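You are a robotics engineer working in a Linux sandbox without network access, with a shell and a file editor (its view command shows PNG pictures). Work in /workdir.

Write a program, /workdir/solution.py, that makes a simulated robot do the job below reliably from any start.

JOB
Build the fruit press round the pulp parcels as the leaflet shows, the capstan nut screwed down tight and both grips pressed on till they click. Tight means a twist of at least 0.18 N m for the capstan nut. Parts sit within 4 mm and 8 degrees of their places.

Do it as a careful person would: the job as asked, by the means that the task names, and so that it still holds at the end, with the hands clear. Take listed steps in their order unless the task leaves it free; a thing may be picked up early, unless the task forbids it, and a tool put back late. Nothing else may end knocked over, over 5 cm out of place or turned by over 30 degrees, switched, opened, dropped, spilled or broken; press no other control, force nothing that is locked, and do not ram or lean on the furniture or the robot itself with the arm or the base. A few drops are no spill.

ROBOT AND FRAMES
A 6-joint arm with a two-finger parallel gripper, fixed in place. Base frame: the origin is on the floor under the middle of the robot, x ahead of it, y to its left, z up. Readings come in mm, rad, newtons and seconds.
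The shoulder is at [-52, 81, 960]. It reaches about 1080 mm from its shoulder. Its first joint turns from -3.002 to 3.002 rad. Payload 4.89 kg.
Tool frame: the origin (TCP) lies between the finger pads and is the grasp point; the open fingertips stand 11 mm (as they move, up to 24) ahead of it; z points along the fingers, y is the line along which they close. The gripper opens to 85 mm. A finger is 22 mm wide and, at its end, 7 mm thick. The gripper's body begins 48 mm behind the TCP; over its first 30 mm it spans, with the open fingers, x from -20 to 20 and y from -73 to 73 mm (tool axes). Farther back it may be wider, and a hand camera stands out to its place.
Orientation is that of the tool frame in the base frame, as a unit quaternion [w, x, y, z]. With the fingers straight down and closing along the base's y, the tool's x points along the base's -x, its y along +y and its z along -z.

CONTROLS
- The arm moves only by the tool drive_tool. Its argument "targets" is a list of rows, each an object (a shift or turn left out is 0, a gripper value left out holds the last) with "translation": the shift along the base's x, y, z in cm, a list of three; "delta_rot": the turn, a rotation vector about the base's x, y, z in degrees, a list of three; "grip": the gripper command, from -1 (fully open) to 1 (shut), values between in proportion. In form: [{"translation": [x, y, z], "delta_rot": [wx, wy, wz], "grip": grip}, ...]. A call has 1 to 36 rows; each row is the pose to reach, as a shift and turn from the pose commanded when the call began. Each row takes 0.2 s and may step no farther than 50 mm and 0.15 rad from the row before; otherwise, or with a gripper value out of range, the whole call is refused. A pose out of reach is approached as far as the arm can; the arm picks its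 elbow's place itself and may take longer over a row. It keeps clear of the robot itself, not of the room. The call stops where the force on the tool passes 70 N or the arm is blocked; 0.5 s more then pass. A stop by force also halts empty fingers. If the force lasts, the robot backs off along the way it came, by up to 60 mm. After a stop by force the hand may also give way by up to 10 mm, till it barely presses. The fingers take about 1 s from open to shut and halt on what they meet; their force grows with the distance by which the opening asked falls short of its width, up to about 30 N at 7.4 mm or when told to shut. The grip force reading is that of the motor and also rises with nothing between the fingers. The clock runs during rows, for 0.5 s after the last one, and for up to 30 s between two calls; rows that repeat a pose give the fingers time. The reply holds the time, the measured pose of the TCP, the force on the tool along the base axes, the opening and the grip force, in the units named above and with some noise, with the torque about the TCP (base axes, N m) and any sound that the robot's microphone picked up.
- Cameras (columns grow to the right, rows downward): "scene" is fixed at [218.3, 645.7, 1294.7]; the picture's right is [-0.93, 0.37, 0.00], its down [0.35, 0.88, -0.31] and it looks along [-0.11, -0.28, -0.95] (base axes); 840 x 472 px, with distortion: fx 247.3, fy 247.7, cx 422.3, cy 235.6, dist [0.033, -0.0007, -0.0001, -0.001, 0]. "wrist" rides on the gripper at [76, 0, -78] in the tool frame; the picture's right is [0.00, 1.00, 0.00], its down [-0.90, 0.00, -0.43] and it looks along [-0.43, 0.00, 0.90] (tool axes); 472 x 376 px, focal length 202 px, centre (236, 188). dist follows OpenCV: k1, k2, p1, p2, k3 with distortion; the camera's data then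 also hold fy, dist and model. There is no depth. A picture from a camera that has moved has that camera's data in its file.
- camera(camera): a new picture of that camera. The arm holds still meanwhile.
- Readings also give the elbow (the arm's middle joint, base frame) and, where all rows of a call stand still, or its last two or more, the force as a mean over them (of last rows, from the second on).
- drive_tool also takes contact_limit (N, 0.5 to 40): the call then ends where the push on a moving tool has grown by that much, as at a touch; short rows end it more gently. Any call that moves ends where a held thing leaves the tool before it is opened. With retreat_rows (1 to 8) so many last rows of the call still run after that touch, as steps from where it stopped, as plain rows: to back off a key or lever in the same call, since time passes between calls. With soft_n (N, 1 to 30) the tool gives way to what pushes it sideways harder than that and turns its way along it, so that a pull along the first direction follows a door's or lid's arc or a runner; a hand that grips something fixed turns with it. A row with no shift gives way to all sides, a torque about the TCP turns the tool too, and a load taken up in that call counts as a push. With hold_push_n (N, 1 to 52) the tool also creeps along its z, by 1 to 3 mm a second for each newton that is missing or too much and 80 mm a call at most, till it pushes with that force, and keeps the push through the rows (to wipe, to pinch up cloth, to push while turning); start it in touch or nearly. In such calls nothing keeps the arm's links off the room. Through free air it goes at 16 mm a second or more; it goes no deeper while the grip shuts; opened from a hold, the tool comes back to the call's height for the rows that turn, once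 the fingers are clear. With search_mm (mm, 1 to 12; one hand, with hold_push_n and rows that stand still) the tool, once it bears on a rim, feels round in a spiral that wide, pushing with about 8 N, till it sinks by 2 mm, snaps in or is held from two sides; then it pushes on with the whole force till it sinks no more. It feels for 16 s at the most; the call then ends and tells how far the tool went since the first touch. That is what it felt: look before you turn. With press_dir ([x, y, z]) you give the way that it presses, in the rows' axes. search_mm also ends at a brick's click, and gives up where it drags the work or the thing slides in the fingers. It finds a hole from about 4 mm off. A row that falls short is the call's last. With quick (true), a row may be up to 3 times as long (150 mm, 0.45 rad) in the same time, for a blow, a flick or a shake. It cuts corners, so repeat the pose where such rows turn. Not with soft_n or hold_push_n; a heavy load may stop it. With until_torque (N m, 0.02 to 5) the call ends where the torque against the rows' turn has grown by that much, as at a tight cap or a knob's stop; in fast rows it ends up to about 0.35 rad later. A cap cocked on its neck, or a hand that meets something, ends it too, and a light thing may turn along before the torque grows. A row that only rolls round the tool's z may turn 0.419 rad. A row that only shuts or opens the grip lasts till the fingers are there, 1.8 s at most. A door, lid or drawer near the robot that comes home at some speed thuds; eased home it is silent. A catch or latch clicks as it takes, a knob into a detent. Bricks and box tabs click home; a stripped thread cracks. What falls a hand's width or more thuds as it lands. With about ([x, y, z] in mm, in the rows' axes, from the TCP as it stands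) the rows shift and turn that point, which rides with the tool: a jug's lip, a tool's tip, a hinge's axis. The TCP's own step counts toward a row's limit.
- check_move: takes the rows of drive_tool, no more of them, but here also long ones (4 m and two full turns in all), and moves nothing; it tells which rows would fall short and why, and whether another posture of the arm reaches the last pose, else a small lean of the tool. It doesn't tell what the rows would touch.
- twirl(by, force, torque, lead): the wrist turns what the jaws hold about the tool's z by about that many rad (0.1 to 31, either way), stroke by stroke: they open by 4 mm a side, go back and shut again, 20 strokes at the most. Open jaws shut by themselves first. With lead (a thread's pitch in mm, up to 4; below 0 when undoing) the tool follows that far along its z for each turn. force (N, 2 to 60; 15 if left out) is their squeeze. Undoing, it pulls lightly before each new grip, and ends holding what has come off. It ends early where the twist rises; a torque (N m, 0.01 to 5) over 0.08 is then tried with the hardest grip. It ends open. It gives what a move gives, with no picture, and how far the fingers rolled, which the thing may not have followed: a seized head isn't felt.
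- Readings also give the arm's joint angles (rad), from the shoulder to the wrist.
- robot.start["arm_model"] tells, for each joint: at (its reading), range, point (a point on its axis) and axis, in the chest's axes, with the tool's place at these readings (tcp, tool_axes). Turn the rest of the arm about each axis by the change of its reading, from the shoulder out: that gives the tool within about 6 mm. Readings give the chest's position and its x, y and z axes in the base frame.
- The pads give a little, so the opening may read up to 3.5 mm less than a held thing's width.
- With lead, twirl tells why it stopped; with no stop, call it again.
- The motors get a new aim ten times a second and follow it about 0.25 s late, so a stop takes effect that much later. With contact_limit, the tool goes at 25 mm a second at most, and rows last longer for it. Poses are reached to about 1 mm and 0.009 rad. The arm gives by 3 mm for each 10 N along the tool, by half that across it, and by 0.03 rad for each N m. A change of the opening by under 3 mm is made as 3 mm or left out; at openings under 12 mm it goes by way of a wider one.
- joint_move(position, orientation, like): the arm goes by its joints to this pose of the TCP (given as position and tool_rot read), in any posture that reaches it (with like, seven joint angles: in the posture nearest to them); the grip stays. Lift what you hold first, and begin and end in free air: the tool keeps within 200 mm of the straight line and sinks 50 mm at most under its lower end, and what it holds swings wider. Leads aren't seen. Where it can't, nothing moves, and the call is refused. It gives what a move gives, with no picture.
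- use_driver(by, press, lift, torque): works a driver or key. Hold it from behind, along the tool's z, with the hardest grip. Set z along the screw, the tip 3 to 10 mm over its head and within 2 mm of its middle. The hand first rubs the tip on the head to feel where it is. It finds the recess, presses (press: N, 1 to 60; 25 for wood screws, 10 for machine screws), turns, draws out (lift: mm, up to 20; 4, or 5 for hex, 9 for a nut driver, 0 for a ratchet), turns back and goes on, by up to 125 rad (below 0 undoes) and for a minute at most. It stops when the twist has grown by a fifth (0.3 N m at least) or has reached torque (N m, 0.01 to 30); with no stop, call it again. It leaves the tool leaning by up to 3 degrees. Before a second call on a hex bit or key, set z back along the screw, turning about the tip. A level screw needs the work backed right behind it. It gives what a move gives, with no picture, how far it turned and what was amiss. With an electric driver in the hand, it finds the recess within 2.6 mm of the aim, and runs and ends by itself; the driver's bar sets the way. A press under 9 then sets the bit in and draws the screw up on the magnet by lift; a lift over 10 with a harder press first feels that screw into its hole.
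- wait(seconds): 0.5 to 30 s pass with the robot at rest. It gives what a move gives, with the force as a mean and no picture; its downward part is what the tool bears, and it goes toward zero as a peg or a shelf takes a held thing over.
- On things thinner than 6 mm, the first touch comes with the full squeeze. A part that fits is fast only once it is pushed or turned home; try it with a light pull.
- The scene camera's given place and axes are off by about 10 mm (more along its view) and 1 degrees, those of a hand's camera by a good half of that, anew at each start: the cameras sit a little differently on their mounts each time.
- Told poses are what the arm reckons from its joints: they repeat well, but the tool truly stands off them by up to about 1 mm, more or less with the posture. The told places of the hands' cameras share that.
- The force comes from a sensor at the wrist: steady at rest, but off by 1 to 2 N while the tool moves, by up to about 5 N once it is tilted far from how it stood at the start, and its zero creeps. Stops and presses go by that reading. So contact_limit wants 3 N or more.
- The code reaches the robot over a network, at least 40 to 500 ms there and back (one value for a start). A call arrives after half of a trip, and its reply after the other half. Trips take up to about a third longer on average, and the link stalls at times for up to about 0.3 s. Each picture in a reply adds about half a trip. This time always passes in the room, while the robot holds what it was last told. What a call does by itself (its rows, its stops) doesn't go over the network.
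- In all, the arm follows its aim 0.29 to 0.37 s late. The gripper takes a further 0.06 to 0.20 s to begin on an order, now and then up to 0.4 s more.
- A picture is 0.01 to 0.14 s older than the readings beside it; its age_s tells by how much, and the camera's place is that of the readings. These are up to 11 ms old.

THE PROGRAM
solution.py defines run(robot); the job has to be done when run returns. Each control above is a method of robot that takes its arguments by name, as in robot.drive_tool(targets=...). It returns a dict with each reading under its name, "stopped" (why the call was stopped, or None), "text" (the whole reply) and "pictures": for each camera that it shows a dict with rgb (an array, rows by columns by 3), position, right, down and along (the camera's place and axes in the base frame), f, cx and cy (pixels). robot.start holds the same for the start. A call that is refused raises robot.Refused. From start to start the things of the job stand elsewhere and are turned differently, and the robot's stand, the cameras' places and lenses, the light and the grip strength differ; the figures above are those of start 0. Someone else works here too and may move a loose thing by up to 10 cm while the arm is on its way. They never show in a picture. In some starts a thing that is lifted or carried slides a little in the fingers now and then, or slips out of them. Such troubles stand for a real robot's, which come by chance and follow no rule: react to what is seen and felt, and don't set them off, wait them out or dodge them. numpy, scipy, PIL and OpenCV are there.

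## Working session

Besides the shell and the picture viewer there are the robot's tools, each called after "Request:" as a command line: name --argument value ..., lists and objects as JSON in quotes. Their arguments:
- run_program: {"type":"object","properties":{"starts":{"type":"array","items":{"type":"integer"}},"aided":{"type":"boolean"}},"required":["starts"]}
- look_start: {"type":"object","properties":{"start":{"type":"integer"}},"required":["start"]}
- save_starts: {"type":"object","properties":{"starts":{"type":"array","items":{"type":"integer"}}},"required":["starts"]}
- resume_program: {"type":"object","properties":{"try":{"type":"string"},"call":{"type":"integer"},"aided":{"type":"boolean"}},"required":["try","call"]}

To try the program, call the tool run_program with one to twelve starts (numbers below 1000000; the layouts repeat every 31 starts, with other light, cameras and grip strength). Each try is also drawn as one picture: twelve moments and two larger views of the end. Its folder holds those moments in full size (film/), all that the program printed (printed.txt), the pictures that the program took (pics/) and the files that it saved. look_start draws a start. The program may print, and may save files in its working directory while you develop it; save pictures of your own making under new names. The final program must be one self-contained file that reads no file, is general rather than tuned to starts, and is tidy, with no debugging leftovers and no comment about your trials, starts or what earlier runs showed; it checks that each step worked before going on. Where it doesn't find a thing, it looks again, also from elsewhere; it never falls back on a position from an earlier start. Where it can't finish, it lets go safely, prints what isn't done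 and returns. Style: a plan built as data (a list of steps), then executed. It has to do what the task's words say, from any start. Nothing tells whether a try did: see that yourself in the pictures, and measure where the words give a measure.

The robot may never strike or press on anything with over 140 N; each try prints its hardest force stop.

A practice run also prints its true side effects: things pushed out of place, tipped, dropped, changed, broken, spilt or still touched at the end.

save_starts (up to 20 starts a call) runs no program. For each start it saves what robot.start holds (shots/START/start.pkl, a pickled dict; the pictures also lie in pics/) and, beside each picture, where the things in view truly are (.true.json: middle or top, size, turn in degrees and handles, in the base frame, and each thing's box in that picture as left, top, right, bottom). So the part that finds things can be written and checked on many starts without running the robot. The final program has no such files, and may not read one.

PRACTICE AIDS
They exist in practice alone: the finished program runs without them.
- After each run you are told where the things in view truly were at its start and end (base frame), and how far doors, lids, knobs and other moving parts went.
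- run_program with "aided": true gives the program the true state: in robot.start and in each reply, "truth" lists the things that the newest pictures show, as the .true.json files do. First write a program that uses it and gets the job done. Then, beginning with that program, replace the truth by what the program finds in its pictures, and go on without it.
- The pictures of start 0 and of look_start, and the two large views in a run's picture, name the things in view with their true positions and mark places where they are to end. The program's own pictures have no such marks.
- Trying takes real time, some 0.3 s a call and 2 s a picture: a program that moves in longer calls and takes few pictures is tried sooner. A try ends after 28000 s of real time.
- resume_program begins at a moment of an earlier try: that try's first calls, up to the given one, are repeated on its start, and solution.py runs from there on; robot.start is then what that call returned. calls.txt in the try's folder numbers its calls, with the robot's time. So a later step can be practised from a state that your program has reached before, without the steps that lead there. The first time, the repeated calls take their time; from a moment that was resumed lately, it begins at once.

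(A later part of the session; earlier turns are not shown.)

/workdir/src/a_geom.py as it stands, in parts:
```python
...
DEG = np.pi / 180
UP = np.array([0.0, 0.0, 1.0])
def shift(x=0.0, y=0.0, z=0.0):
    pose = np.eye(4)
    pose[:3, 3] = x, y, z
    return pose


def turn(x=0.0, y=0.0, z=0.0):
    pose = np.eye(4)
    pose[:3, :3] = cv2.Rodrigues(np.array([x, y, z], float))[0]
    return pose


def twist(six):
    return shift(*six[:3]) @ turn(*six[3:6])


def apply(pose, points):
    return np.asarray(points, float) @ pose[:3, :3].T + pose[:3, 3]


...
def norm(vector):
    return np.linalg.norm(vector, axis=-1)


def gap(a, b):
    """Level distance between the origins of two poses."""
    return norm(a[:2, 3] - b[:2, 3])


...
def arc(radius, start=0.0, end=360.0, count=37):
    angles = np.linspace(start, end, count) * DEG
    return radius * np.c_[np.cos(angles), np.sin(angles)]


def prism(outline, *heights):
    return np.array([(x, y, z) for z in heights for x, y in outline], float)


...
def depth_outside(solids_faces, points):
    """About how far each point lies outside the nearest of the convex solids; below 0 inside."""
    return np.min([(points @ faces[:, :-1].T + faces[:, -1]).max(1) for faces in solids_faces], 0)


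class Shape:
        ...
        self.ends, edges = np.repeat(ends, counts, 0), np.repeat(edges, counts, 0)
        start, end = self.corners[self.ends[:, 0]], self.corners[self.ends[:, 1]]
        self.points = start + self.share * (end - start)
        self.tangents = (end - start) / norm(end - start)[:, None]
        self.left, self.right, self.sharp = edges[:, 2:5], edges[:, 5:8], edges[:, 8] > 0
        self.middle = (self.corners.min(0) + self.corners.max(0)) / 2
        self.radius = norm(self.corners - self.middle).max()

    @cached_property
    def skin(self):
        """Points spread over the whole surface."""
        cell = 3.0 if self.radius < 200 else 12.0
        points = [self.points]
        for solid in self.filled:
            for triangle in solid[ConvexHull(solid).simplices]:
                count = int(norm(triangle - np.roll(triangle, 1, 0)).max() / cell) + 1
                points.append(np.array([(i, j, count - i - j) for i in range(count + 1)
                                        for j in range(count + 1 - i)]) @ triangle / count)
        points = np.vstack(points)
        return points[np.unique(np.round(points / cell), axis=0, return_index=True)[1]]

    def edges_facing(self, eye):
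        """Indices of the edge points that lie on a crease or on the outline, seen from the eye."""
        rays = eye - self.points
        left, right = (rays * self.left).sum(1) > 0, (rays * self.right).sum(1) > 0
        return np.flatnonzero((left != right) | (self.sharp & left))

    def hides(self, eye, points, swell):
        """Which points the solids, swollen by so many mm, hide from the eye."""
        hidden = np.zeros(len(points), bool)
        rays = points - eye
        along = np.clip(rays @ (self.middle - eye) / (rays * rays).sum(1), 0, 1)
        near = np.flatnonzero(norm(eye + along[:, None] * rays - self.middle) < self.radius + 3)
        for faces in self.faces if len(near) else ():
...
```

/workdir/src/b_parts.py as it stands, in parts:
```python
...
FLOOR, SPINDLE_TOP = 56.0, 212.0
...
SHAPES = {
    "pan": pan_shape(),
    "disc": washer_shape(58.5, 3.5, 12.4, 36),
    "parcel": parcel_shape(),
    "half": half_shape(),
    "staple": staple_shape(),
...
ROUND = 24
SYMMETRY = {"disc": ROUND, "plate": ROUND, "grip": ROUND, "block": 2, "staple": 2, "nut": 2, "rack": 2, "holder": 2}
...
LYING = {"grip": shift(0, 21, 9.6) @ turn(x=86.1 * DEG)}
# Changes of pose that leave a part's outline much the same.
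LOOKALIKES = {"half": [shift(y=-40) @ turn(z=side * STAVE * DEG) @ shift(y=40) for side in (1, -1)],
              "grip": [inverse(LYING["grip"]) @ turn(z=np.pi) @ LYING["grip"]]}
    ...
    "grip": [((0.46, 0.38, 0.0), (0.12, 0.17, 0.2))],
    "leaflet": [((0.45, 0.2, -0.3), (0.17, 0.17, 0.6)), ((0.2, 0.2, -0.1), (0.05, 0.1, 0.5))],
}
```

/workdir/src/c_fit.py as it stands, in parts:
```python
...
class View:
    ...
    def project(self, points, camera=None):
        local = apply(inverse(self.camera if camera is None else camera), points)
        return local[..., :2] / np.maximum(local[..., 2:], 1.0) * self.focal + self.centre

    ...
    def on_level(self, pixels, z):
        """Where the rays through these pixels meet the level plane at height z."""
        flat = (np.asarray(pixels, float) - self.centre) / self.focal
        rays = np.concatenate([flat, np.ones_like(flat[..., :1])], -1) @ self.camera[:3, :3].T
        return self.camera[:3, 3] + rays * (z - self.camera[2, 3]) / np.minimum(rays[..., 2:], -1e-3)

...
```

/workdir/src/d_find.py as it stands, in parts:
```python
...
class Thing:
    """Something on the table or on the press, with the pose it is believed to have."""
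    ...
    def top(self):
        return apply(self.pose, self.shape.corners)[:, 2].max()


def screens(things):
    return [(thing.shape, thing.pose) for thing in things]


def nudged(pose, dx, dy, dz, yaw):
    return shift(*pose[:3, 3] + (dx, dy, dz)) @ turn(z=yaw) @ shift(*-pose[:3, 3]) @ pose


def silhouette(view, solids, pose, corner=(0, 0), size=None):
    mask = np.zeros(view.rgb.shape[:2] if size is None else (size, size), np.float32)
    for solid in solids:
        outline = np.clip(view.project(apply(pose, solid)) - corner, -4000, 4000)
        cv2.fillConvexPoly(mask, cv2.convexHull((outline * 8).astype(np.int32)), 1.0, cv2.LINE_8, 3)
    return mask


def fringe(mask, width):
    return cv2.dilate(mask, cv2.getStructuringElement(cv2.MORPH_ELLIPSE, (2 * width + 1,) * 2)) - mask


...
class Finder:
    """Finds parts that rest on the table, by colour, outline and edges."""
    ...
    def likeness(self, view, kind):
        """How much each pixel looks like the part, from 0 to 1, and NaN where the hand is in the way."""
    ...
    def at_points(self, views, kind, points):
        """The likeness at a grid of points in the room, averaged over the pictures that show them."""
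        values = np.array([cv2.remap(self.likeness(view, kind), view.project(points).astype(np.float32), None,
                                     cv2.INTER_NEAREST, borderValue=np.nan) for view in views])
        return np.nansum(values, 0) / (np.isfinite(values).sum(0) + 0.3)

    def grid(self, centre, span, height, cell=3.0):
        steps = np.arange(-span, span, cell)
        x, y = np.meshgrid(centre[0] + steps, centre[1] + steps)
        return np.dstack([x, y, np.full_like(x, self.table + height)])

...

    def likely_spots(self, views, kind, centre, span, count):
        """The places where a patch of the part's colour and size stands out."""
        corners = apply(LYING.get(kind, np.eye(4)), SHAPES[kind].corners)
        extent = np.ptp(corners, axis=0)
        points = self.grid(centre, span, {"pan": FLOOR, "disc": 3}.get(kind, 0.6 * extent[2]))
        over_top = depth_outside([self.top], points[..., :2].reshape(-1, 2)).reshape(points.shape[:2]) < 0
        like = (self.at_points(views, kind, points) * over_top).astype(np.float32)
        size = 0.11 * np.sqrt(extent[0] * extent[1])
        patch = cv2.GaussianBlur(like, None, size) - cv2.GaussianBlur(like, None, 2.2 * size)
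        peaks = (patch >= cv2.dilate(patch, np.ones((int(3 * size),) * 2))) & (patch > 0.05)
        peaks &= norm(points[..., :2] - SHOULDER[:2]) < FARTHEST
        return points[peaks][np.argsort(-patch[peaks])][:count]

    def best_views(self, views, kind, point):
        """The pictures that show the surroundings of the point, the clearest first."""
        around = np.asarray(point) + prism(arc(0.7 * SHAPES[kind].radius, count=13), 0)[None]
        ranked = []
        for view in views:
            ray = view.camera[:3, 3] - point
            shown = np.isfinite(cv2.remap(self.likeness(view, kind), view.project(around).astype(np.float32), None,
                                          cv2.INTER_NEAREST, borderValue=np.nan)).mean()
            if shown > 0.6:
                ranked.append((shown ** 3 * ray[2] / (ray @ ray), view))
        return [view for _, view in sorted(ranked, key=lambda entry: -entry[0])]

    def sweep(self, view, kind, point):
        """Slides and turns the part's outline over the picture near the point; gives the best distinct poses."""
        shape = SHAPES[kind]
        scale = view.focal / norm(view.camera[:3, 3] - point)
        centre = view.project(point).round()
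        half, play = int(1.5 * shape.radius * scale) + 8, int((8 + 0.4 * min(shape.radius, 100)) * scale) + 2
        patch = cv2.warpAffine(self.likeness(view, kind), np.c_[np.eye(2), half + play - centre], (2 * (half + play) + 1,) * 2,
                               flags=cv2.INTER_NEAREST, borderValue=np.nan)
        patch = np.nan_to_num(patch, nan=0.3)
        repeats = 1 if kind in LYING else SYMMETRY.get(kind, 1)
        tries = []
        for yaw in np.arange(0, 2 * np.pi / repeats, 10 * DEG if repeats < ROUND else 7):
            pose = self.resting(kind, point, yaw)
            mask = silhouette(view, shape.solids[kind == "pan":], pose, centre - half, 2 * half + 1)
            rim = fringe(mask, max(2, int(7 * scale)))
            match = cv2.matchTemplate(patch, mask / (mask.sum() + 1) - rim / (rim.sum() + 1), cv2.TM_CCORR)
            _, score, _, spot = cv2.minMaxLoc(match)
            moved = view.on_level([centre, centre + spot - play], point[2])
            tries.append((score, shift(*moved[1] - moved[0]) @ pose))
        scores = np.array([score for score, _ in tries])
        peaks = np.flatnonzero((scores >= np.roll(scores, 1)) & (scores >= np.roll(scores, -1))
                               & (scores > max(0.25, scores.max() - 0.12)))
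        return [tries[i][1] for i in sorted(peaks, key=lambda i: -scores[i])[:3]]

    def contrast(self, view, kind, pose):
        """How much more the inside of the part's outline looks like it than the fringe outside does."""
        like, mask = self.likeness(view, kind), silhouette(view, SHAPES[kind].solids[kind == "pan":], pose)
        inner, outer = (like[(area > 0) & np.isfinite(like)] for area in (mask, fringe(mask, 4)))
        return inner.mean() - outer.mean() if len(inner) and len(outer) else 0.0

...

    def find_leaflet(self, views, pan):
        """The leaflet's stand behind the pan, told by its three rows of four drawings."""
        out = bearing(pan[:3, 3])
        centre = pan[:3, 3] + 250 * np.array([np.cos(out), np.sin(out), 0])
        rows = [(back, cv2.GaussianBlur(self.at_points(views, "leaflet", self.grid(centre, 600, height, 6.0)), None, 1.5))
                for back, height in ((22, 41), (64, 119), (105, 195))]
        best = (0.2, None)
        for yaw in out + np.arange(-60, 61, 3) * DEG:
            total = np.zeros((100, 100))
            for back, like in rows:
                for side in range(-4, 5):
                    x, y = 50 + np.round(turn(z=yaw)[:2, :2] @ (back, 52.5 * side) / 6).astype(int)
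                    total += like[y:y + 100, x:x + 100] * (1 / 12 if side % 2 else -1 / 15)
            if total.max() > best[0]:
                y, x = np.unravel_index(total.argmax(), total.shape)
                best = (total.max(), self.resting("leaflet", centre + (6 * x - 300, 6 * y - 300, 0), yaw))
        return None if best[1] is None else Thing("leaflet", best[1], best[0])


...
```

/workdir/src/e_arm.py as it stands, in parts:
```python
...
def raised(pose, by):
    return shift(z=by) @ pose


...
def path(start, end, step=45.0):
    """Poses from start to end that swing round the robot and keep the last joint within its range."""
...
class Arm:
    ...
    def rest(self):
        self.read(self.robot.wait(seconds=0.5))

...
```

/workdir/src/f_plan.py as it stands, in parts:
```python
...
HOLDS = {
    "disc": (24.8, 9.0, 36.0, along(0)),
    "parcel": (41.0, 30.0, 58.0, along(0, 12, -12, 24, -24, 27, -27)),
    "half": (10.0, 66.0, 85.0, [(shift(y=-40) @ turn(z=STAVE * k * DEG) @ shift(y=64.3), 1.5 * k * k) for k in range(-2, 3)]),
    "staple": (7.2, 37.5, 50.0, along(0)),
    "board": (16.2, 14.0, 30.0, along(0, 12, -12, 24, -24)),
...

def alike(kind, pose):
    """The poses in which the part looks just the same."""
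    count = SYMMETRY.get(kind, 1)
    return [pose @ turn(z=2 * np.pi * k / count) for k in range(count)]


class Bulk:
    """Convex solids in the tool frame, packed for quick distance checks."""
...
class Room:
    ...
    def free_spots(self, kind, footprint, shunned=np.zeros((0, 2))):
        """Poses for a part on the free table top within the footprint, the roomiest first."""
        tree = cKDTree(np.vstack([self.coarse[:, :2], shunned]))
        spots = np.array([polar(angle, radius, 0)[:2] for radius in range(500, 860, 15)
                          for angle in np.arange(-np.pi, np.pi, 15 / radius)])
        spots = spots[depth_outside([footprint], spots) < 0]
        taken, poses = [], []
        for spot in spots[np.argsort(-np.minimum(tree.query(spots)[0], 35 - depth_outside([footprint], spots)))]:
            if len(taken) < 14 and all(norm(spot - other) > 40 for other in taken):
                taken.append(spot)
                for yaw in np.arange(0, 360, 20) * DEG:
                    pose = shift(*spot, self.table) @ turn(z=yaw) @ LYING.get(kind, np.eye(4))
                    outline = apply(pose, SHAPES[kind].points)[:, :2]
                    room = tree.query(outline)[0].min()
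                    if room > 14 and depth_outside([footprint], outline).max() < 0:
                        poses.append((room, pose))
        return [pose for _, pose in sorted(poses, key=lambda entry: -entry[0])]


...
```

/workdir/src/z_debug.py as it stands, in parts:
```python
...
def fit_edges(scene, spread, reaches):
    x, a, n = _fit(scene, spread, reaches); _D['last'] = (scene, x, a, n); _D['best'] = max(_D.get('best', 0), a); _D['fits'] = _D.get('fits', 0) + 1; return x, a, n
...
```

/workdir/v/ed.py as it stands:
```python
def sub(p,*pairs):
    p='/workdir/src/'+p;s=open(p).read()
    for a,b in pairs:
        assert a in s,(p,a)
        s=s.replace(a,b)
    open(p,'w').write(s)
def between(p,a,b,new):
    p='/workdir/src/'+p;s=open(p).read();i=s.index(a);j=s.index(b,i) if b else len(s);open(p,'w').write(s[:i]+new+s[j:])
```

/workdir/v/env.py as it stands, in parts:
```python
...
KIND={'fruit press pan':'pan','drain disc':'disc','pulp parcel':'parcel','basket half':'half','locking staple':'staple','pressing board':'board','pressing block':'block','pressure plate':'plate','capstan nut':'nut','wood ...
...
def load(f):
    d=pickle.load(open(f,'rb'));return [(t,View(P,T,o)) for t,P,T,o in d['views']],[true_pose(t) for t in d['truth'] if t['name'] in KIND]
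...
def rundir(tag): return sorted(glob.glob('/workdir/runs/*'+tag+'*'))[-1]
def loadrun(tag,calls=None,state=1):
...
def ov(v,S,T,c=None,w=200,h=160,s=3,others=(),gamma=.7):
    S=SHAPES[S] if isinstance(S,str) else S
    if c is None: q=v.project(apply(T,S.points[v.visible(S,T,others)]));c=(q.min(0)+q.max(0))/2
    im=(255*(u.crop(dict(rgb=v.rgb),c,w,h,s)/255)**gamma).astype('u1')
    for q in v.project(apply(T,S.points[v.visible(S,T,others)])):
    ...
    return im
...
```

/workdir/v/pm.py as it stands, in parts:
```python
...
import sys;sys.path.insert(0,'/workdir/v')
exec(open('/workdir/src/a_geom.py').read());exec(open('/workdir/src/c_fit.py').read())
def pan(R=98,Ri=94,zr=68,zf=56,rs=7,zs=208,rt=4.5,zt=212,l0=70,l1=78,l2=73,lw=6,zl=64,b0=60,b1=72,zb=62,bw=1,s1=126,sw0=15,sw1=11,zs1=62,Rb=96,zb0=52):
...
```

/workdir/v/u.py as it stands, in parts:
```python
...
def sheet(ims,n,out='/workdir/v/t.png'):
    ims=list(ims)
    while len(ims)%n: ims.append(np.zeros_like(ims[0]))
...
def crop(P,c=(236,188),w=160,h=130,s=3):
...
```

```bash
cd /workdir/v; grep -h 'tossed\|!!!' ../runs/025*/log.txt | sed -E "s/'box.*//; s/'//g" | cut -c1-170; cat > t8.py <<'E'
from env import *
ims=[]
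for s in (3,8,17,20):
    tag='025_start%d'%s;V,st=loadrun(tag)
    for d in pickle.load(open(rundir(tag)+'/tosses.pkl','rb')):
        mine=[t for t in d['truth'] if KIND.get(t['name'])==d['kind']]
        p=min(mine,key=lambda t:norm(np.array(t['centre'][:2])-d['point'][:2]))['centre'] if mine else d['point']
        v=V[d['calls'][0]];ims.append(u.crop(dict(rgb=v.rgb),v.project(np.array(p)),130,110,1.2))
    while len(ims)%10: ims.append(ims[0]*0)
u.sheet(ims,10)
E
python3 t8.py
```

```text
[55 122s] tossed {name: locking staple, centre: [740.0, 246.0, 744.0], size: [8.0, 36.0, 50.0], yaw: 135.0, tilt: 90, foot_top_z: [740.0, 748.0]}
[71 165s] tossed {name: capstan nut, centre: [657.0, -372.0, 754.0], size: [132.0, 29.0, 28.0], yaw: -146.0, tilt: 0, foot_top_z: [740.0, 768.0]}
[88 210s] tossed {name: basket half, centre: [642.0, -507.0, 782.0], size: [183.0, 66.0, 85.0], yaw: -162.0, tilt: 0, foot_top_z: [740.0, 825.0]}
[104 248s] tossed {name: pressing board, centre: [499.0, -325.0, 757.0], size: [115.0, 56.0, 35.0], yaw: 17.0, tilt: 0, foot_top_z: [740.0, 775.0]}
[121 290s] tossed {name: pulp parcel, centre: [795.0, 147.0, 760.0], size: [102.0, 42.0, 58.0], yaw: -23.0, tilt: 89, foot_top_z: [727.0, 794.0]}
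[138 329s] tossed {name: drain disc, centre: [858.0, 68.0, 773.0], size: [117.0, 111.0, 36.0], yaw: -53.0, tilt: 16, foot_top_z: [739.0, 807.0]}
[156 375s] tossed {name: wooden grip, centre: [657.0, 389.0, 751.0], size: [24.0, 24.0, 42.0], yaw: 166.0, tilt: 85, foot_top_z: [734.0, 769.0]}
[174 422s] tossed {name: pressing block, centre: [713.0, 273.0, 756.0], size: [24.0, 92.0, 24.0], yaw: 133.0, tilt: 156, foot_top_z: [740.0, 772.0]}
[191 465s] tossed {name: locking staple, centre: [742.0, 9.0, 839.0], size: [8.0, 36.0, 50.0], yaw: -77.0, tilt: 73, foot_top_z: [815.0, 863.0]}
[54 106s] tossed {name: locking staple, centre: [812.0, 305.0, 744.0], size: [8.0, 36.0, 50.0], yaw: 62.0, tilt: 90, foot_top_z: [740.0, 748.0]}
[71 140s] tossed {name: capstan nut, centre: [818.0, -540.0, 754.0], size: [132.0, 29.0, 28.0], yaw: 168.0, tilt: 0, foot_top_z: [740.0, 768.0]}
[87 176s] tossed {name: basket half, centre: [769.0, 243.0, 775.0], size: [183.0, 66.0, 85.0], yaw: 99.0, tilt: 90, foot_top_z: [716.0, 833.0]}
[104 210s] tossed {name: pressing board, centre: [844.0, -422.0, 768.0], size: [115.0, 56.0, 35.0], yaw: -6.0, tilt: 90, foot_top_z: [734.0, 802.0]}
[121 246s] tossed {name: pressure plate, centre: [925.0, -400.0, 749.0], size: [84.0, 80.0, 18.0], yaw: -109.0, tilt: 180, foot_top_z: [740.0, 758.0]}
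[138 283s] tossed {name: drain disc, centre: [684.0, 138.0, 758.0], size: [117.0, 111.0, 36.0], yaw: -167.0, tilt: 0, foot_top_z: [740.0, 776.0]}
[155 315s] tossed {name: wooden grip, centre: [739.0, -121.0, 751.0], size: [24.0, 24.0, 42.0], yaw: 36.0, tilt: 85, foot_top_z: [734.0, 769.0]}
[172 349s] tossed {name: pressing block, centre: [622.0, -38.0, 752.0], size: [24.0, 92.0, 24.0], yaw: 170.0, tilt: 90, foot_top_z: [740.0, 764.0]}
[189 384s] tossed {name: locking staple, centre: [807.0, -298.0, 744.0], size: [8.0, 36.0, 50.0], yaw: -24.0, tilt: 90, foot_top_z: [740.0, 748.0]}
[61 111s] tossed {name: locking staple, centre: [832.0, -225.0, 744.0], size: [8.0, 36.0, 50.0], yaw: 32.0, tilt: 90, foot_top_z: [740.0, 748.0]}
[78 146s] tossed {name: capstan nut, centre: [409.0, -782.0, 754.0], size: [132.0, 29.0, 28.0], yaw: 95.0, tilt: 0, foot_top_z: [740.0, 768.0]}
[95 187s] tossed {name: basket half, centre: [921.0, -89.0, 773.0], size: [183.0, 66.0, 85.0], yaw: -125.0, tilt: 90, foot_top_z: [740.0, 807.0]}
[113 230s] tossed {name: pressing board, centre: [453.0, -673.0, 757.0], size: [115.0, 56.0, 35.0], yaw: -123.0, tilt: 0, foot_top_z: [740.0, 775.0]}
[130 268s] tossed {name: pulp parcel, centre: [443.0, -428.0, 760.0], size: [102.0, 42.0, 58.0], yaw: 55.0, tilt: 90, foot_top_z: [730.0, 791.0]}
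[147 303s] tossed {name: pressure plate, centre: [866.0, -373.0, 749.0], size: [84.0, 80.0, 18.0], yaw: 83.0, tilt: 0, foot_top_z: [740.0, 758.0]}
[163 337s] tossed {name: drain disc, centre: [641.0, -203.0, 758.0], size: [117.0, 111.0, 36.0], yaw: 179.0, tilt: 0, foot_top_z: [740.0, 776.0]}
[179 371s] tossed {name: wooden grip, centre: [591.0, -584.0, 751.0], size: [24.0, 24.0, 42.0], yaw: -149.0, tilt: 85, foot_top_z: [734.0, 769.0]}
[195 401s] tossed {name: pressing block, centre: [829.0, -259.0, 756.0], size: [24.0, 92.0, 24.0], yaw: -162.0, tilt: 175, foot_top_z: [740.0, 773.0]}
[212 440s] tossed {name: locking staple, centre: [766.0, -150.0, 744.0], size: [8.0, 36.0, 50.0], yaw: 1.0, tilt: 90, foot_top_z: [740.0, 748.0]}
[53 127s] tossed {name: locking staple, centre: [333.0, 641.0, 744.0], size: [8.0, 36.0, 50.0], yaw: -130.0, tilt: 90, foot_top_z: [740.0, 748.0]}
[71 176s] tossed {name: capstan nut, centre: [205.0, 885.0, 754.0], size: [132.0, 29.0, 28.0], yaw: 164.0, tilt: 90, foot_top_z: [740.0, 769.0]}
[88 224s] tossed {name: basket half, centre: [882.0, 373.0, 773.0], size: [183.0, 66.0, 85.0], yaw: -140.0, tilt: 90, foot_top_z: [736.0, 810.0]}
[105 266s] tossed {name: pressing board, centre: [488.0, 427.0, 763.0], size: [115.0, 56.0, 35.0], yaw: 45.0, tilt: 13, foot_top_z: [740.0, 787.0]}
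[122 311s] tossed {name: pulp parcel, centre: [364.0, 790.0, 769.0], size: [102.0, 42.0, 58.0], yaw: -122.0, tilt: 0, foot_top_z: [740.0, 798.0]}
[139 352s] tossed {name: drain disc, centre: [193.0, 818.0, 758.0], size: [117.0, 111.0, 36.0], yaw: -36.0, tilt: 0, foot_top_z: [740.0, 776.0]}
[156 395s] tossed {name: wooden grip, centre: [824.0, 548.0, 751.0], size: [24.0, 24.0, 42.0], yaw: -42.0, tilt: 85, foot_top_z: [734.0, 769.0]}
[172 434s] tossed {name: pressing block, centre: [660.0, 506.0, 841.0], size: [24.0, 92.0, 24.0], yaw: 75.0, tilt: 74, foot_top_z: [826.0, 857.0]}
[189 476s] tossed {name: locking staple, centre: [682.0, 232.0, 769.0], size: [8.0, 36.0, 50.0], yaw: -29.0, tilt: 0, foot_top_z: [744.0, 794.0]}
```

View /workdir/v/t.png

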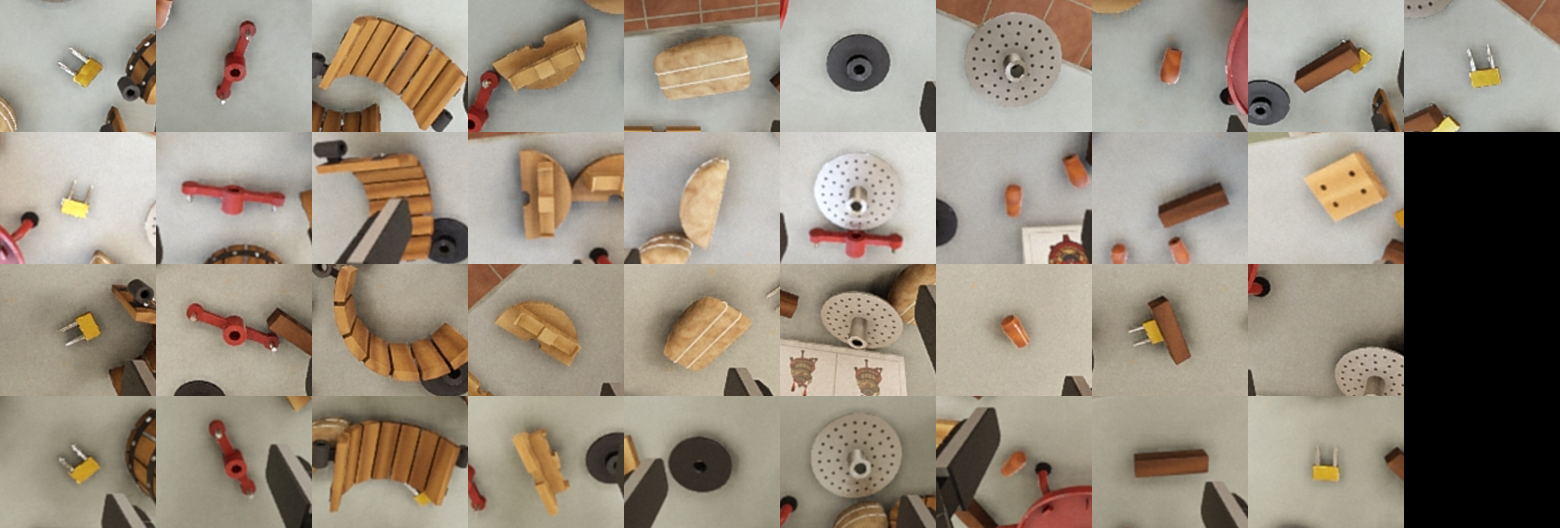

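```bash
cd /workdir && python3 - <<'E'
import sys;sys.path.insert(0,'v')
from ed import *
sub('a_geom.py',('''def gap(a, b):''','''def unit(vector):
    return vector / np.maximum(norm(vector), 1e-9)[..., None]


def about(point, change):
    """A change of pose made about a point."""
    return shift(*point) @ change @ shift(*-np.asarray(point))


def levelling(direction):
    """The least turn that makes this direction point up."""
    axis = np.cross(direction, UP)
    return turn(*unit(axis + (1e-8, 0, 0)) * np.arctan2(norm(axis), direction[2]))


def directions(count):
    """Directions spread evenly all round."""
    z, angle = 1 - (2 * np.arange(count) + 1) / count, np.arange(count) * np.pi * (3 - np.sqrt(5))
    return np.c_[np.sqrt(1 - z * z) * np.cos(angle), np.sqrt(1 - z * z) * np.sin(angle), z]


def gap(a, b):'''),
('''    def edges_facing(self, eye):''','''    @cached_property
    def hull(self):
        return self.corners[ConvexHull(self.corners).vertices]

    @cached_property
    def centre_of_mass(self):
        return np.average([(solid.min(0) + solid.max(0) + 2 * solid.mean(0)) / 4 for solid in self.solids], 0,
                          [ConvexHull(solid).volume for solid in self.solids])

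    def settle(self, ups):
        """For each direction that points up when the shape is let go on a table, the one that does at rest."""
        corners = self.hull - self.centre_of_mass
        for step in np.r_[np.full(500, 1.0), np.linspace(1, 0, 60)] * DEG:
            lever = corners[(ups @ corners.T).argmin(1)]
            ups = unit(ups + step * unit(lever - (lever * ups).sum(1, keepdims=True) * ups))
        return ups

    def edges_facing(self, eye):'''))
sub('b_parts.py',('''# Changes of pose that leave''','''# Turns that put another face up and still leave a part the same.
FLIPS = {"parcel": [about((0, 0, 29), turn(y=np.pi))],
         "block": [about((0, 0, 11.95), turn(x=k * np.pi / 2)) for k in (1, 2, 3)]}
# Changes of pose that leave'''),
('''    "leaflet": [((0.45, 0.2, -0.3), (0.17, 0.17, 0.6)), ((0.2, 0.2, -0.1), (0.05, 0.1, 0.5))],
}
''','''    "leaflet": [((0.45, 0.2, -0.3), (0.17, 0.17, 0.6)), ((0.2, 0.2, -0.1), (0.05, 0.1, 0.5))],
}


def coloured(kind):
    """The solids that have the part's colour: all but the pan's spindle and the staple's prongs."""
    return SHAPES[kind].solids[{"pan": slice(1, None), "staple": slice(1)}.get(kind, slice(None))]


def lying(kind):
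    return LYING.get(kind, np.eye(4))


def alike(kind, pose):
    """The poses, turned about its z axis, in which the part looks just the same."""
    count = SYMMETRY.get(kind, 1)
    return [pose @ turn(z=2 * np.pi * k / count) for k in range(count)]


def tidiest(kind, pose):
    """Of the poses in which the part looks just the same, the one nearest to how it is laid out."""
    poses = alike(kind, pose) if kind in LYING else [pose] + [pose @ flip for flip in FLIPS.get(kind, ())]
    return max(poses, key=lambda same: same[2, :3] @ lying(kind)[2, :3])


@lru_cache(maxsize=None)
def rests_of(kind):
    """The directions in a part that point up when it rests on a table, on one side or another."""
    rests = [lying(kind)[2, :3]]
    for up in SHAPES[kind].settle(directions(150)):
        if (np.array(rests) @ up).max() < np.cos(12 * DEG):
            rests.append(up)
    return np.array(rests)
'''))
sub('f_plan.py',('''def alike(kind, pose):
    """The poses in which the part looks just the same."""
    count = SYMMETRY.get(kind, 1)
    return [pose @ turn(z=2 * np.pi * k / count) for k in range(count)]


''',''),('LYING.get(kind, np.eye(4))','lying(kind)'))
sub('d_find.py',('LYING.get(kind, np.eye(4))','lying(kind)'),('shape.solids[kind == "pan":]','coloured(kind)'),('SHAPES[kind].solids[kind == "pan":]','coloured(kind)'),
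('''    return shift(*pose[:3, 3] + (dx, dy, dz)) @ turn(z=yaw) @ shift(*-pose[:3, 3]) @ pose''','''    return shift(dx, dy, dz) @ about(pose[:3, 3], turn(z=yaw)) @ pose'''),
('''        return apply(self.pose, self.shape.corners)[:, 2].max()
''','''        return apply(self.pose, self.shape.corners)[:, 2].max()

    @property
    def lean(self):
        """How far the part is tipped from the way it is laid out."""
        return np.arccos(min(1.0, self.pose[2, :3] @ lying(self.kind)[2, :3]))
'''),
('''    def likely_spots(self, views, kind, centre, span, count):
        """The places where a patch of the part's colour and size stands out."""
        corners = apply(lying(kind), SHAPES[kind].corners)
        extent = np.ptp(corners, axis=0)
        points = self.grid(centre, span, {"pan": FLOOR, "disc": 3}.get(kind, 0.6 * extent[2]))
        over_top = depth_outside([self.top], points[..., :2].reshape(-1, 2)).reshape(points.shape[:2]) < 0
        like = (self.at_points(views, kind, points) * over_top).astype(np.float32)
        size = 0.11 * np.sqrt(extent[0] * extent[1])
        patch = cv2.GaussianBlur(like, None, size) - cv2.GaussianBlur(like, None, 2.2 * size)
''','''    def likely_spots(self, views, kind, centre, span, count, heights=None):
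        """The places where a patch of the part's colour and size stands out."""
        extent = np.ptp(apply(lying(kind), SHAPES[kind].corners), axis=0)
        size = 0.11 * np.sqrt(extent[0] * extent[1])
        points, patch = 0.0, -np.inf
        for height in heights or [{"pan": FLOOR, "disc": 3}.get(kind, 0.6 * extent[2])]:
            level = self.grid(centre, span, height)
            over_top = depth_outside([self.top], level[..., :2].reshape(-1, 2)).reshape(level.shape[:2]) < 0
            like = (self.at_points(views, kind, level) * over_top).astype(np.float32)
            blob = cv2.GaussianBlur(like, None, size) - cv2.GaussianBlur(like, None, 2.2 * size)
            points, patch = np.where((blob > patch)[..., None], level, points), np.maximum(blob, patch)
'''),
('''    def find_leaflet(self''','''    def blank_out(self, view, kind, things):
        """Leaves the known things that have the part's colour out of the picture."""
        like = self.likeness(view, kind)
        for thing in things:
            mask = (silhouette(view, thing.shape.solids, thing.pose) > 0) & np.isfinite(like)
            if mask.any() and like[mask].mean() > 0.2:
                like[cv2.dilate(mask.astype(np.uint8), np.ones((5, 5))) > 0] = np.nan

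    def match_outlines(self, view, kind, point, attitudes):
        """Slides the part's outline in each attitude over the picture; gives the scores and the rays to the best places."""
        shape, solids, half, play = SHAPES[kind], coloured(kind), 30, 14
        zoom = 22 * norm(view.camera[:3, 3] - point) / (view.focal * shape.radius)
        centre = view.project(point)
        like = cv2.GaussianBlur(np.nan_to_num(self.likeness(view, kind), nan=0.3), None, 0.4 / zoom)
        patch = cv2.warpAffine(like, np.c_[zoom * np.eye(2), half + play - zoom * centre], (2 * (half + play) + 1,) * 2, borderValue=0.3)
        corners = (np.vstack(solids) - shape.middle) @ attitudes[:, :3, :3].transpose(0, 2, 1) + point
        outlines = (8 * np.clip(half + zoom * (view.project(corners) - centre), -500, 500)).astype(np.int32)
        splits, scores, pixels = np.cumsum([len(solid) for solid in solids])[:-1], [], []
        for outline in outlines:
            mask = np.zeros((2 * half + 1,) * 2, np.float32)
            for piece in np.split(outline, splits):
                cv2.fillConvexPoly(mask, cv2.convexHull(piece), 1.0, cv2.LINE_8, 3)
            rim = fringe(mask, 3)
            _, score, _, spot = cv2.minMaxLoc(cv2.matchTemplate(patch, mask / (mask.sum() + 1) - rim / (rim.sum() + 1), cv2.TM_CCORR))
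            scores.append(score)
            pixels.append(centre + (np.array(spot) - play) / zoom)
        return np.array(scores), unit(view.on_level(pixels, 0.0) - view.camera[:3, 3])

    def tumbled_poses(self, views, kind, point):
        """Poses near the point, any side up, in which the part's outline matches the pictures; the best first."""
        shape, rests = SHAPES[kind], rests_of(kind)
        ups = np.vstack([rests, directions(60)])
        if SYMMETRY.get(kind) == ROUND:
            ups = ups[np.unique(np.round(np.arccos(ups[:, 2]) / (10 * DEG)), return_index=True)[1]]
        attitudes = np.array([turn(z=yaw * DEG) @ levelling(up) for up in ups for yaw in range(0, 360, 15)])
        scores, rays = map(np.array, zip(*(self.match_outlines(view, kind, point, attitudes) for view in views)))
        eyes = np.array([view.camera[:3, 3] for view in views])[:, None, :, None]
        across = np.eye(3) - rays[..., None] * rays[..., None, :]
        middles = np.linalg.solve(across.sum(0) + 1e-3 * np.eye(3), (across @ eyes).sum(0) + 1e-3 * point[:, None])
        scores = scores.mean(0) - 0.5 * norm((across @ (middles - eyes))[..., 0]).mean(0) / shape.radius
        poses = []
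        for index in np.argsort(-scores)[:150]:
            pose = tidiest(kind, shift(*middles[index, :, 0]) @ attitudes[index] @ shift(*-shape.middle))
            pose = raised(pose, max(0, self.table - apply(pose, shape.hull)[:, 2].min()))
            same = np.array(alike(kind, pose))[:, :3, :3]
            if scores[index] > 0.15 and all((same * other[:3, :3]).sum((1, 2)).max() < 1 + 2 * np.cos(20 * DEG) for other in poses):
                poses.append(pose)
        return poses[:12]

    def rated_freely(self, views, kind, pose, known, spread=(6, 6, 6, 0.2, 0.2, 0.2), reaches=(8, 6, 4, 3, 2, 1.5)):
        """The part that fits the pictures near this pose, free to tip, scored by its edges and its colour."""
        shape = SHAPES[kind]
        middle = apply(pose, shape.middle)
        others = screens(thing for thing in known if norm(thing.middle - middle) < thing.shape.radius + shape.radius + 50)

        def scene(x):
            return [(view, view.camera, shape, about(middle, twist(x)) @ pose, others) for view in views]
        x, agreement, _ = fit_edges(scene, spread, reaches)
        pose = about(middle, twist(x)) @ pose
        contrast = np.mean([self.contrast(view, kind, pose) for view in views])
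        sunk = max(0, self.table - 2 - apply(pose, shape.hull)[:, 2].min())
        return Thing(kind, tidiest(kind, pose), agreement + 0.5 * contrast - 0.03 * sunk if contrast > 0.15 else 0.0)

    def find_fallen(self, views, kind, centre, span, known):
        """The likeliest such part round the centre, whichever way it lies and whatever it lies on."""
        for view in views:
            self.blank_out(view, kind, known)
        found = [Thing(kind, np.eye(4), 0.0)]
        for spot in self.likely_spots(views, kind, centre, span, 4, (6, 20, 40, 65, 95, 125, 150, 175, 200)):
            chosen = sorted(views, key=lambda view: np.isnan(self.at_pixels(view, kind, spot)).mean())[:3]
            chosen = [view for view in chosen if np.isnan(self.at_pixels(view, kind, spot)).mean() < 0.8]
            if len(chosen) > 1 and max(thing.score for thing in found) < 0.95:
                found += [self.rated_freely(chosen, kind, pose, known) for pose in self.tumbled_poses(chosen, kind, spot)]
        best = max(found, key=lambda thing: thing.score)
        for _ in range(3 if best.score else 0):
            rivals = [self.rated_freely(views, kind, best.pose @ change, known) for change in LOOKALIKES.get(kind, ())]
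            best = max([best] + rivals, key=lambda thing: thing.score)
        if best.score and best.lean < 12 * DEG:
            level = about(best.middle, levelling(best.pose[:3, :3] @ lying(kind)[2, :3])) @ best.pose
            level = self.rated_freely(views, kind, level, known, (3, 3, 3, 1e-6, 1e-6, 0.1), (4, 3, 2, 1.5))
            best = level if level.score > best.score - 0.08 else best
        return best

    def find_leaflet(self'''),
('''        around = np.asarray(point) + prism(arc(0.7 * SHAPES[kind].radius, count=13), 0)[None]
        ranked = []''','''        ranked = []'''),
('''            shown = np.isfinite(cv2.remap(self.likeness(view, kind), view.project(around).astype(np.float32), None,
                                          cv2.INTER_NEAREST, borderValue=np.nan)).mean()
''','''            shown = self.shown(view, kind, point)
'''),
('''    def best_views(self''','''    def shown(self, view, kind, point):
        """The share of the point's surroundings that the picture shows."""
        around = np.asarray(point) + prism(arc(0.7 * SHAPES[kind].radius, count=13), 0)[None]
        return np.isfinite(cv2.remap(self.likeness(view, kind), view.project(around).astype(np.float32), None,
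                                     cv2.INTER_NEAREST, borderValue=np.nan)).mean()

    def best_views(self'''),
('''            chosen = sorted(views, key=lambda view: np.isnan(self.at_pixels(view, kind, spot)).mean())[:3]
            chosen = [view for view in chosen if np.isnan(self.at_pixels(view, kind, spot)).mean() < 0.8]
''','''            chosen = self.best_views(views, kind, spot, 0.2)[:3]
'''),
('def best_views(self, views, kind, point):','def best_views(self, views, kind, point, least=0.6):'),('if shown > 0.6:','if shown > least:'))
E
cd v; cat > t9.py <<'E'
from env import *
ims=[]
for s in map(int,sys.argv[1].split(',')):
    tag='025_start%d'%s;V,st=loadrun(tag);F=Finder(st['table'],st['tint']);F.top=st['top']
    for d in pickle.load(open(rundir(tag)+'/tosses.pkl','rb')):
        if len(sys.argv)>2 and d['kind'] not in sys.argv[2:]: continue
        vs=[V[c] for c in d['calls']];k=d['kind'];t0=time.time()
        known=[Thing(*t) for L in vs[0].meta['things'].values() for t in L if t[0] in SHAPES]
        b=F.find_fallen(vs,k,d['point'],220,known)
        mine=[t for t in d['truth'] if KIND.get(t['name'])==k]
        t=min(mine,key=lambda t:norm(np.array(t['centre'][:2])-d['point'][:2]))
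        print(s,k,'%.2f'%b.score,(b.middle-t['centre']).round(),'tilt %.0f/%d'%(np.arccos(b.pose[2,2].clip(-1,1))/DEG,t['tilt']),'low %.1f'%(apply(b.pose,b.shape.hull)[:,2].min()-F.table),'%.0fs'%(time.time()-t0),flush=True)
        ims.append(cv2.resize(ov(vs[0],k,b.pose,c=vs[0].project(b.middle if b.score else np.array(t['centre'])),w=130,h=110,s=3),None,fx=.5,fy=.5,interpolation=cv2.INTER_AREA))
u.sheet(ims,8,'/workdir/v/t%s.png'%sys.argv[1][0])
E
export OMP_NUM_THREADS=1 OPENBLAS_NUM_THREADS=1; python3 t9.py 3,8 > o1 2>&1 & python3 t9.py 17,20 > o2 2>&1; wait; cat o1 o2; python3 - <<'E'
from env import *
for k in HOLDS: print(k,SHAPES[k].centre_of_mass.round(1),len(rests_of(k)),sorted(set((np.arccos(rests_of(k)[:,2].clip(-1,1))/DEG).round().astype(int).tolist())))
E
```

```text
3 staple 1.12 [ 0.  0. -0.] tilt 93/90 low -0.2 3s
3 nut 1.00 [ 1.  0. -1.] tilt 0/0 low 0.7 4s
3 half 1.22 [ 0.  0. -2.] tilt 90/90 low -1.6 6s
3 board 1.11 [ 0.  1. -0.] tilt 0/0 low 0.5 3s
3 parcel 0.99 [0. 0. 0.] tilt 89/90 low -0.3 3s
3 plate 1.23 [ 0. -0. -1.] tilt 0/0 low 0.1 1s
3 disc 1.10 [ 0.  0. -0.] tilt 0/0 low 1.2 2s
3 grip 0.94 [ 0.  1. -1.] tilt 86/85 low -0.1 3s
3 block 1.31 [ 0. -0. -0.] tilt 6/175 low 0.8 3s
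3 staple 1.08 [ 1. -0. -2.] tilt 92/90 low -0.9 3s
8 staple 0.95 [ 0. -1.  2.] tilt 93/90 low 0.3 3s
8 nut 0.85 [2. 0. 2.] tilt 88/90 low 0.9 7s
8 half 1.05 [3. 0. 0.] tilt 90/90 low -1.4 5s
8 board 1.06 [1. 0. 1.] tilt 13/13 low 0.2 3s
8 parcel 1.00 [ 1. -0.  1.] tilt 0/0 low 0.3 3s
8 disc 0.98 [2. 0. 2.] tilt 0/0 low 1.7 1s
8 grip 0.92 [-78.  39.   2.] tilt 86/85 low 1.5 3s
8 block 1.16 [ 28.  64. -88.] tilt 0/74 low 0.6 3s
8 staple 1.16 [-19.  99. -24.] tilt 93/0 low -0.8 3s
17 staple 1.16 [ 1. -0. -0.] tilt 90/90 low 0.0 3s
17 nut 1.05 [-0.  0. -0.] tilt 0/0 low 0.1 4s
17 half 1.06 [ 0. -0.  0.] tilt 0/0 low 0.4 6s
17 board 1.07 [-1.  0.  1.] tilt 0/0 low 0.5 3s
17 parcel 0.98 [-0.  1.  0.] tilt 88/89 low -1.5 3s
17 disc 1.11 [1. 0. 1.] tilt 16/16 low 0.8 1s
17 grip 1.00 [1. 2. 1.] tilt 86/85 low 1.3 1s
17 block 1.25 [ 1. -1. -1.] tilt 25/156 low -0.2 3s
17 staple 0.83 [-64.  32. -74.] tilt 179/73 low -0.2 8s
20 staple 1.13 [ 1. -1.  0.] tilt 95/90 low -1.1 3s
20 nut 0.95 [ 1. -1. -1.] tilt 0/0 low 0.2 3s
20 half 1.10 [ 1. -1. -1.] tilt 90/90 low -1.4 6s
20 board 1.02 [ 0. -2. -1.] tilt 90/90 low -0.3 3s
20 plate 1.12 [ 1. -2. -1.] tilt 179/180 low -0.1 1s
20 disc 0.88 [ 1. -1.  0.] tilt 0/0 low 1.2 2s
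20 grip 0.99 [ 4. -1.  0.] tilt 86/85 low 1.0 1s
20 block 1.21 [ 1. -1. -1.] tilt 0/90 low 0.4 3s
20 staple 1.05 [ 0. -1. -0.] tilt 92/90 low 0.1 3s
disc [0. 0. 7.] 14 [0, 145, 180]
parcel [ 0.   2.1 29. ] 5 [0, 90, 146, 180]
half [-0.   0.  44.3] 4 [0, 90, 180]
staple [-0.   0.  35.2] 6 [0, 90, 180]
board [ 0.   2.3 10.6] 6 [0, 90, 130, 131, 180]
block [ 0.  0. 12.] 9 [0, 20, 65, 90, 165, 180]
plate [-0.  0.  5.] 13 [0, 90, 180]
nut [ 0.  -0.   9.3] 4 [0, 90, 180]
grip [-0.  -0.  22.5] 25 [0, 86, 180]
```

```bash
cd /workdir/v && python3 - <<'E'
import cv2,numpy as np
a,b=cv2.imread('t3.png'),cv2.imread('t1.png');cv2.imwrite('t.png',np.vstack([a,b]))
E
```

```text
(no output)
```

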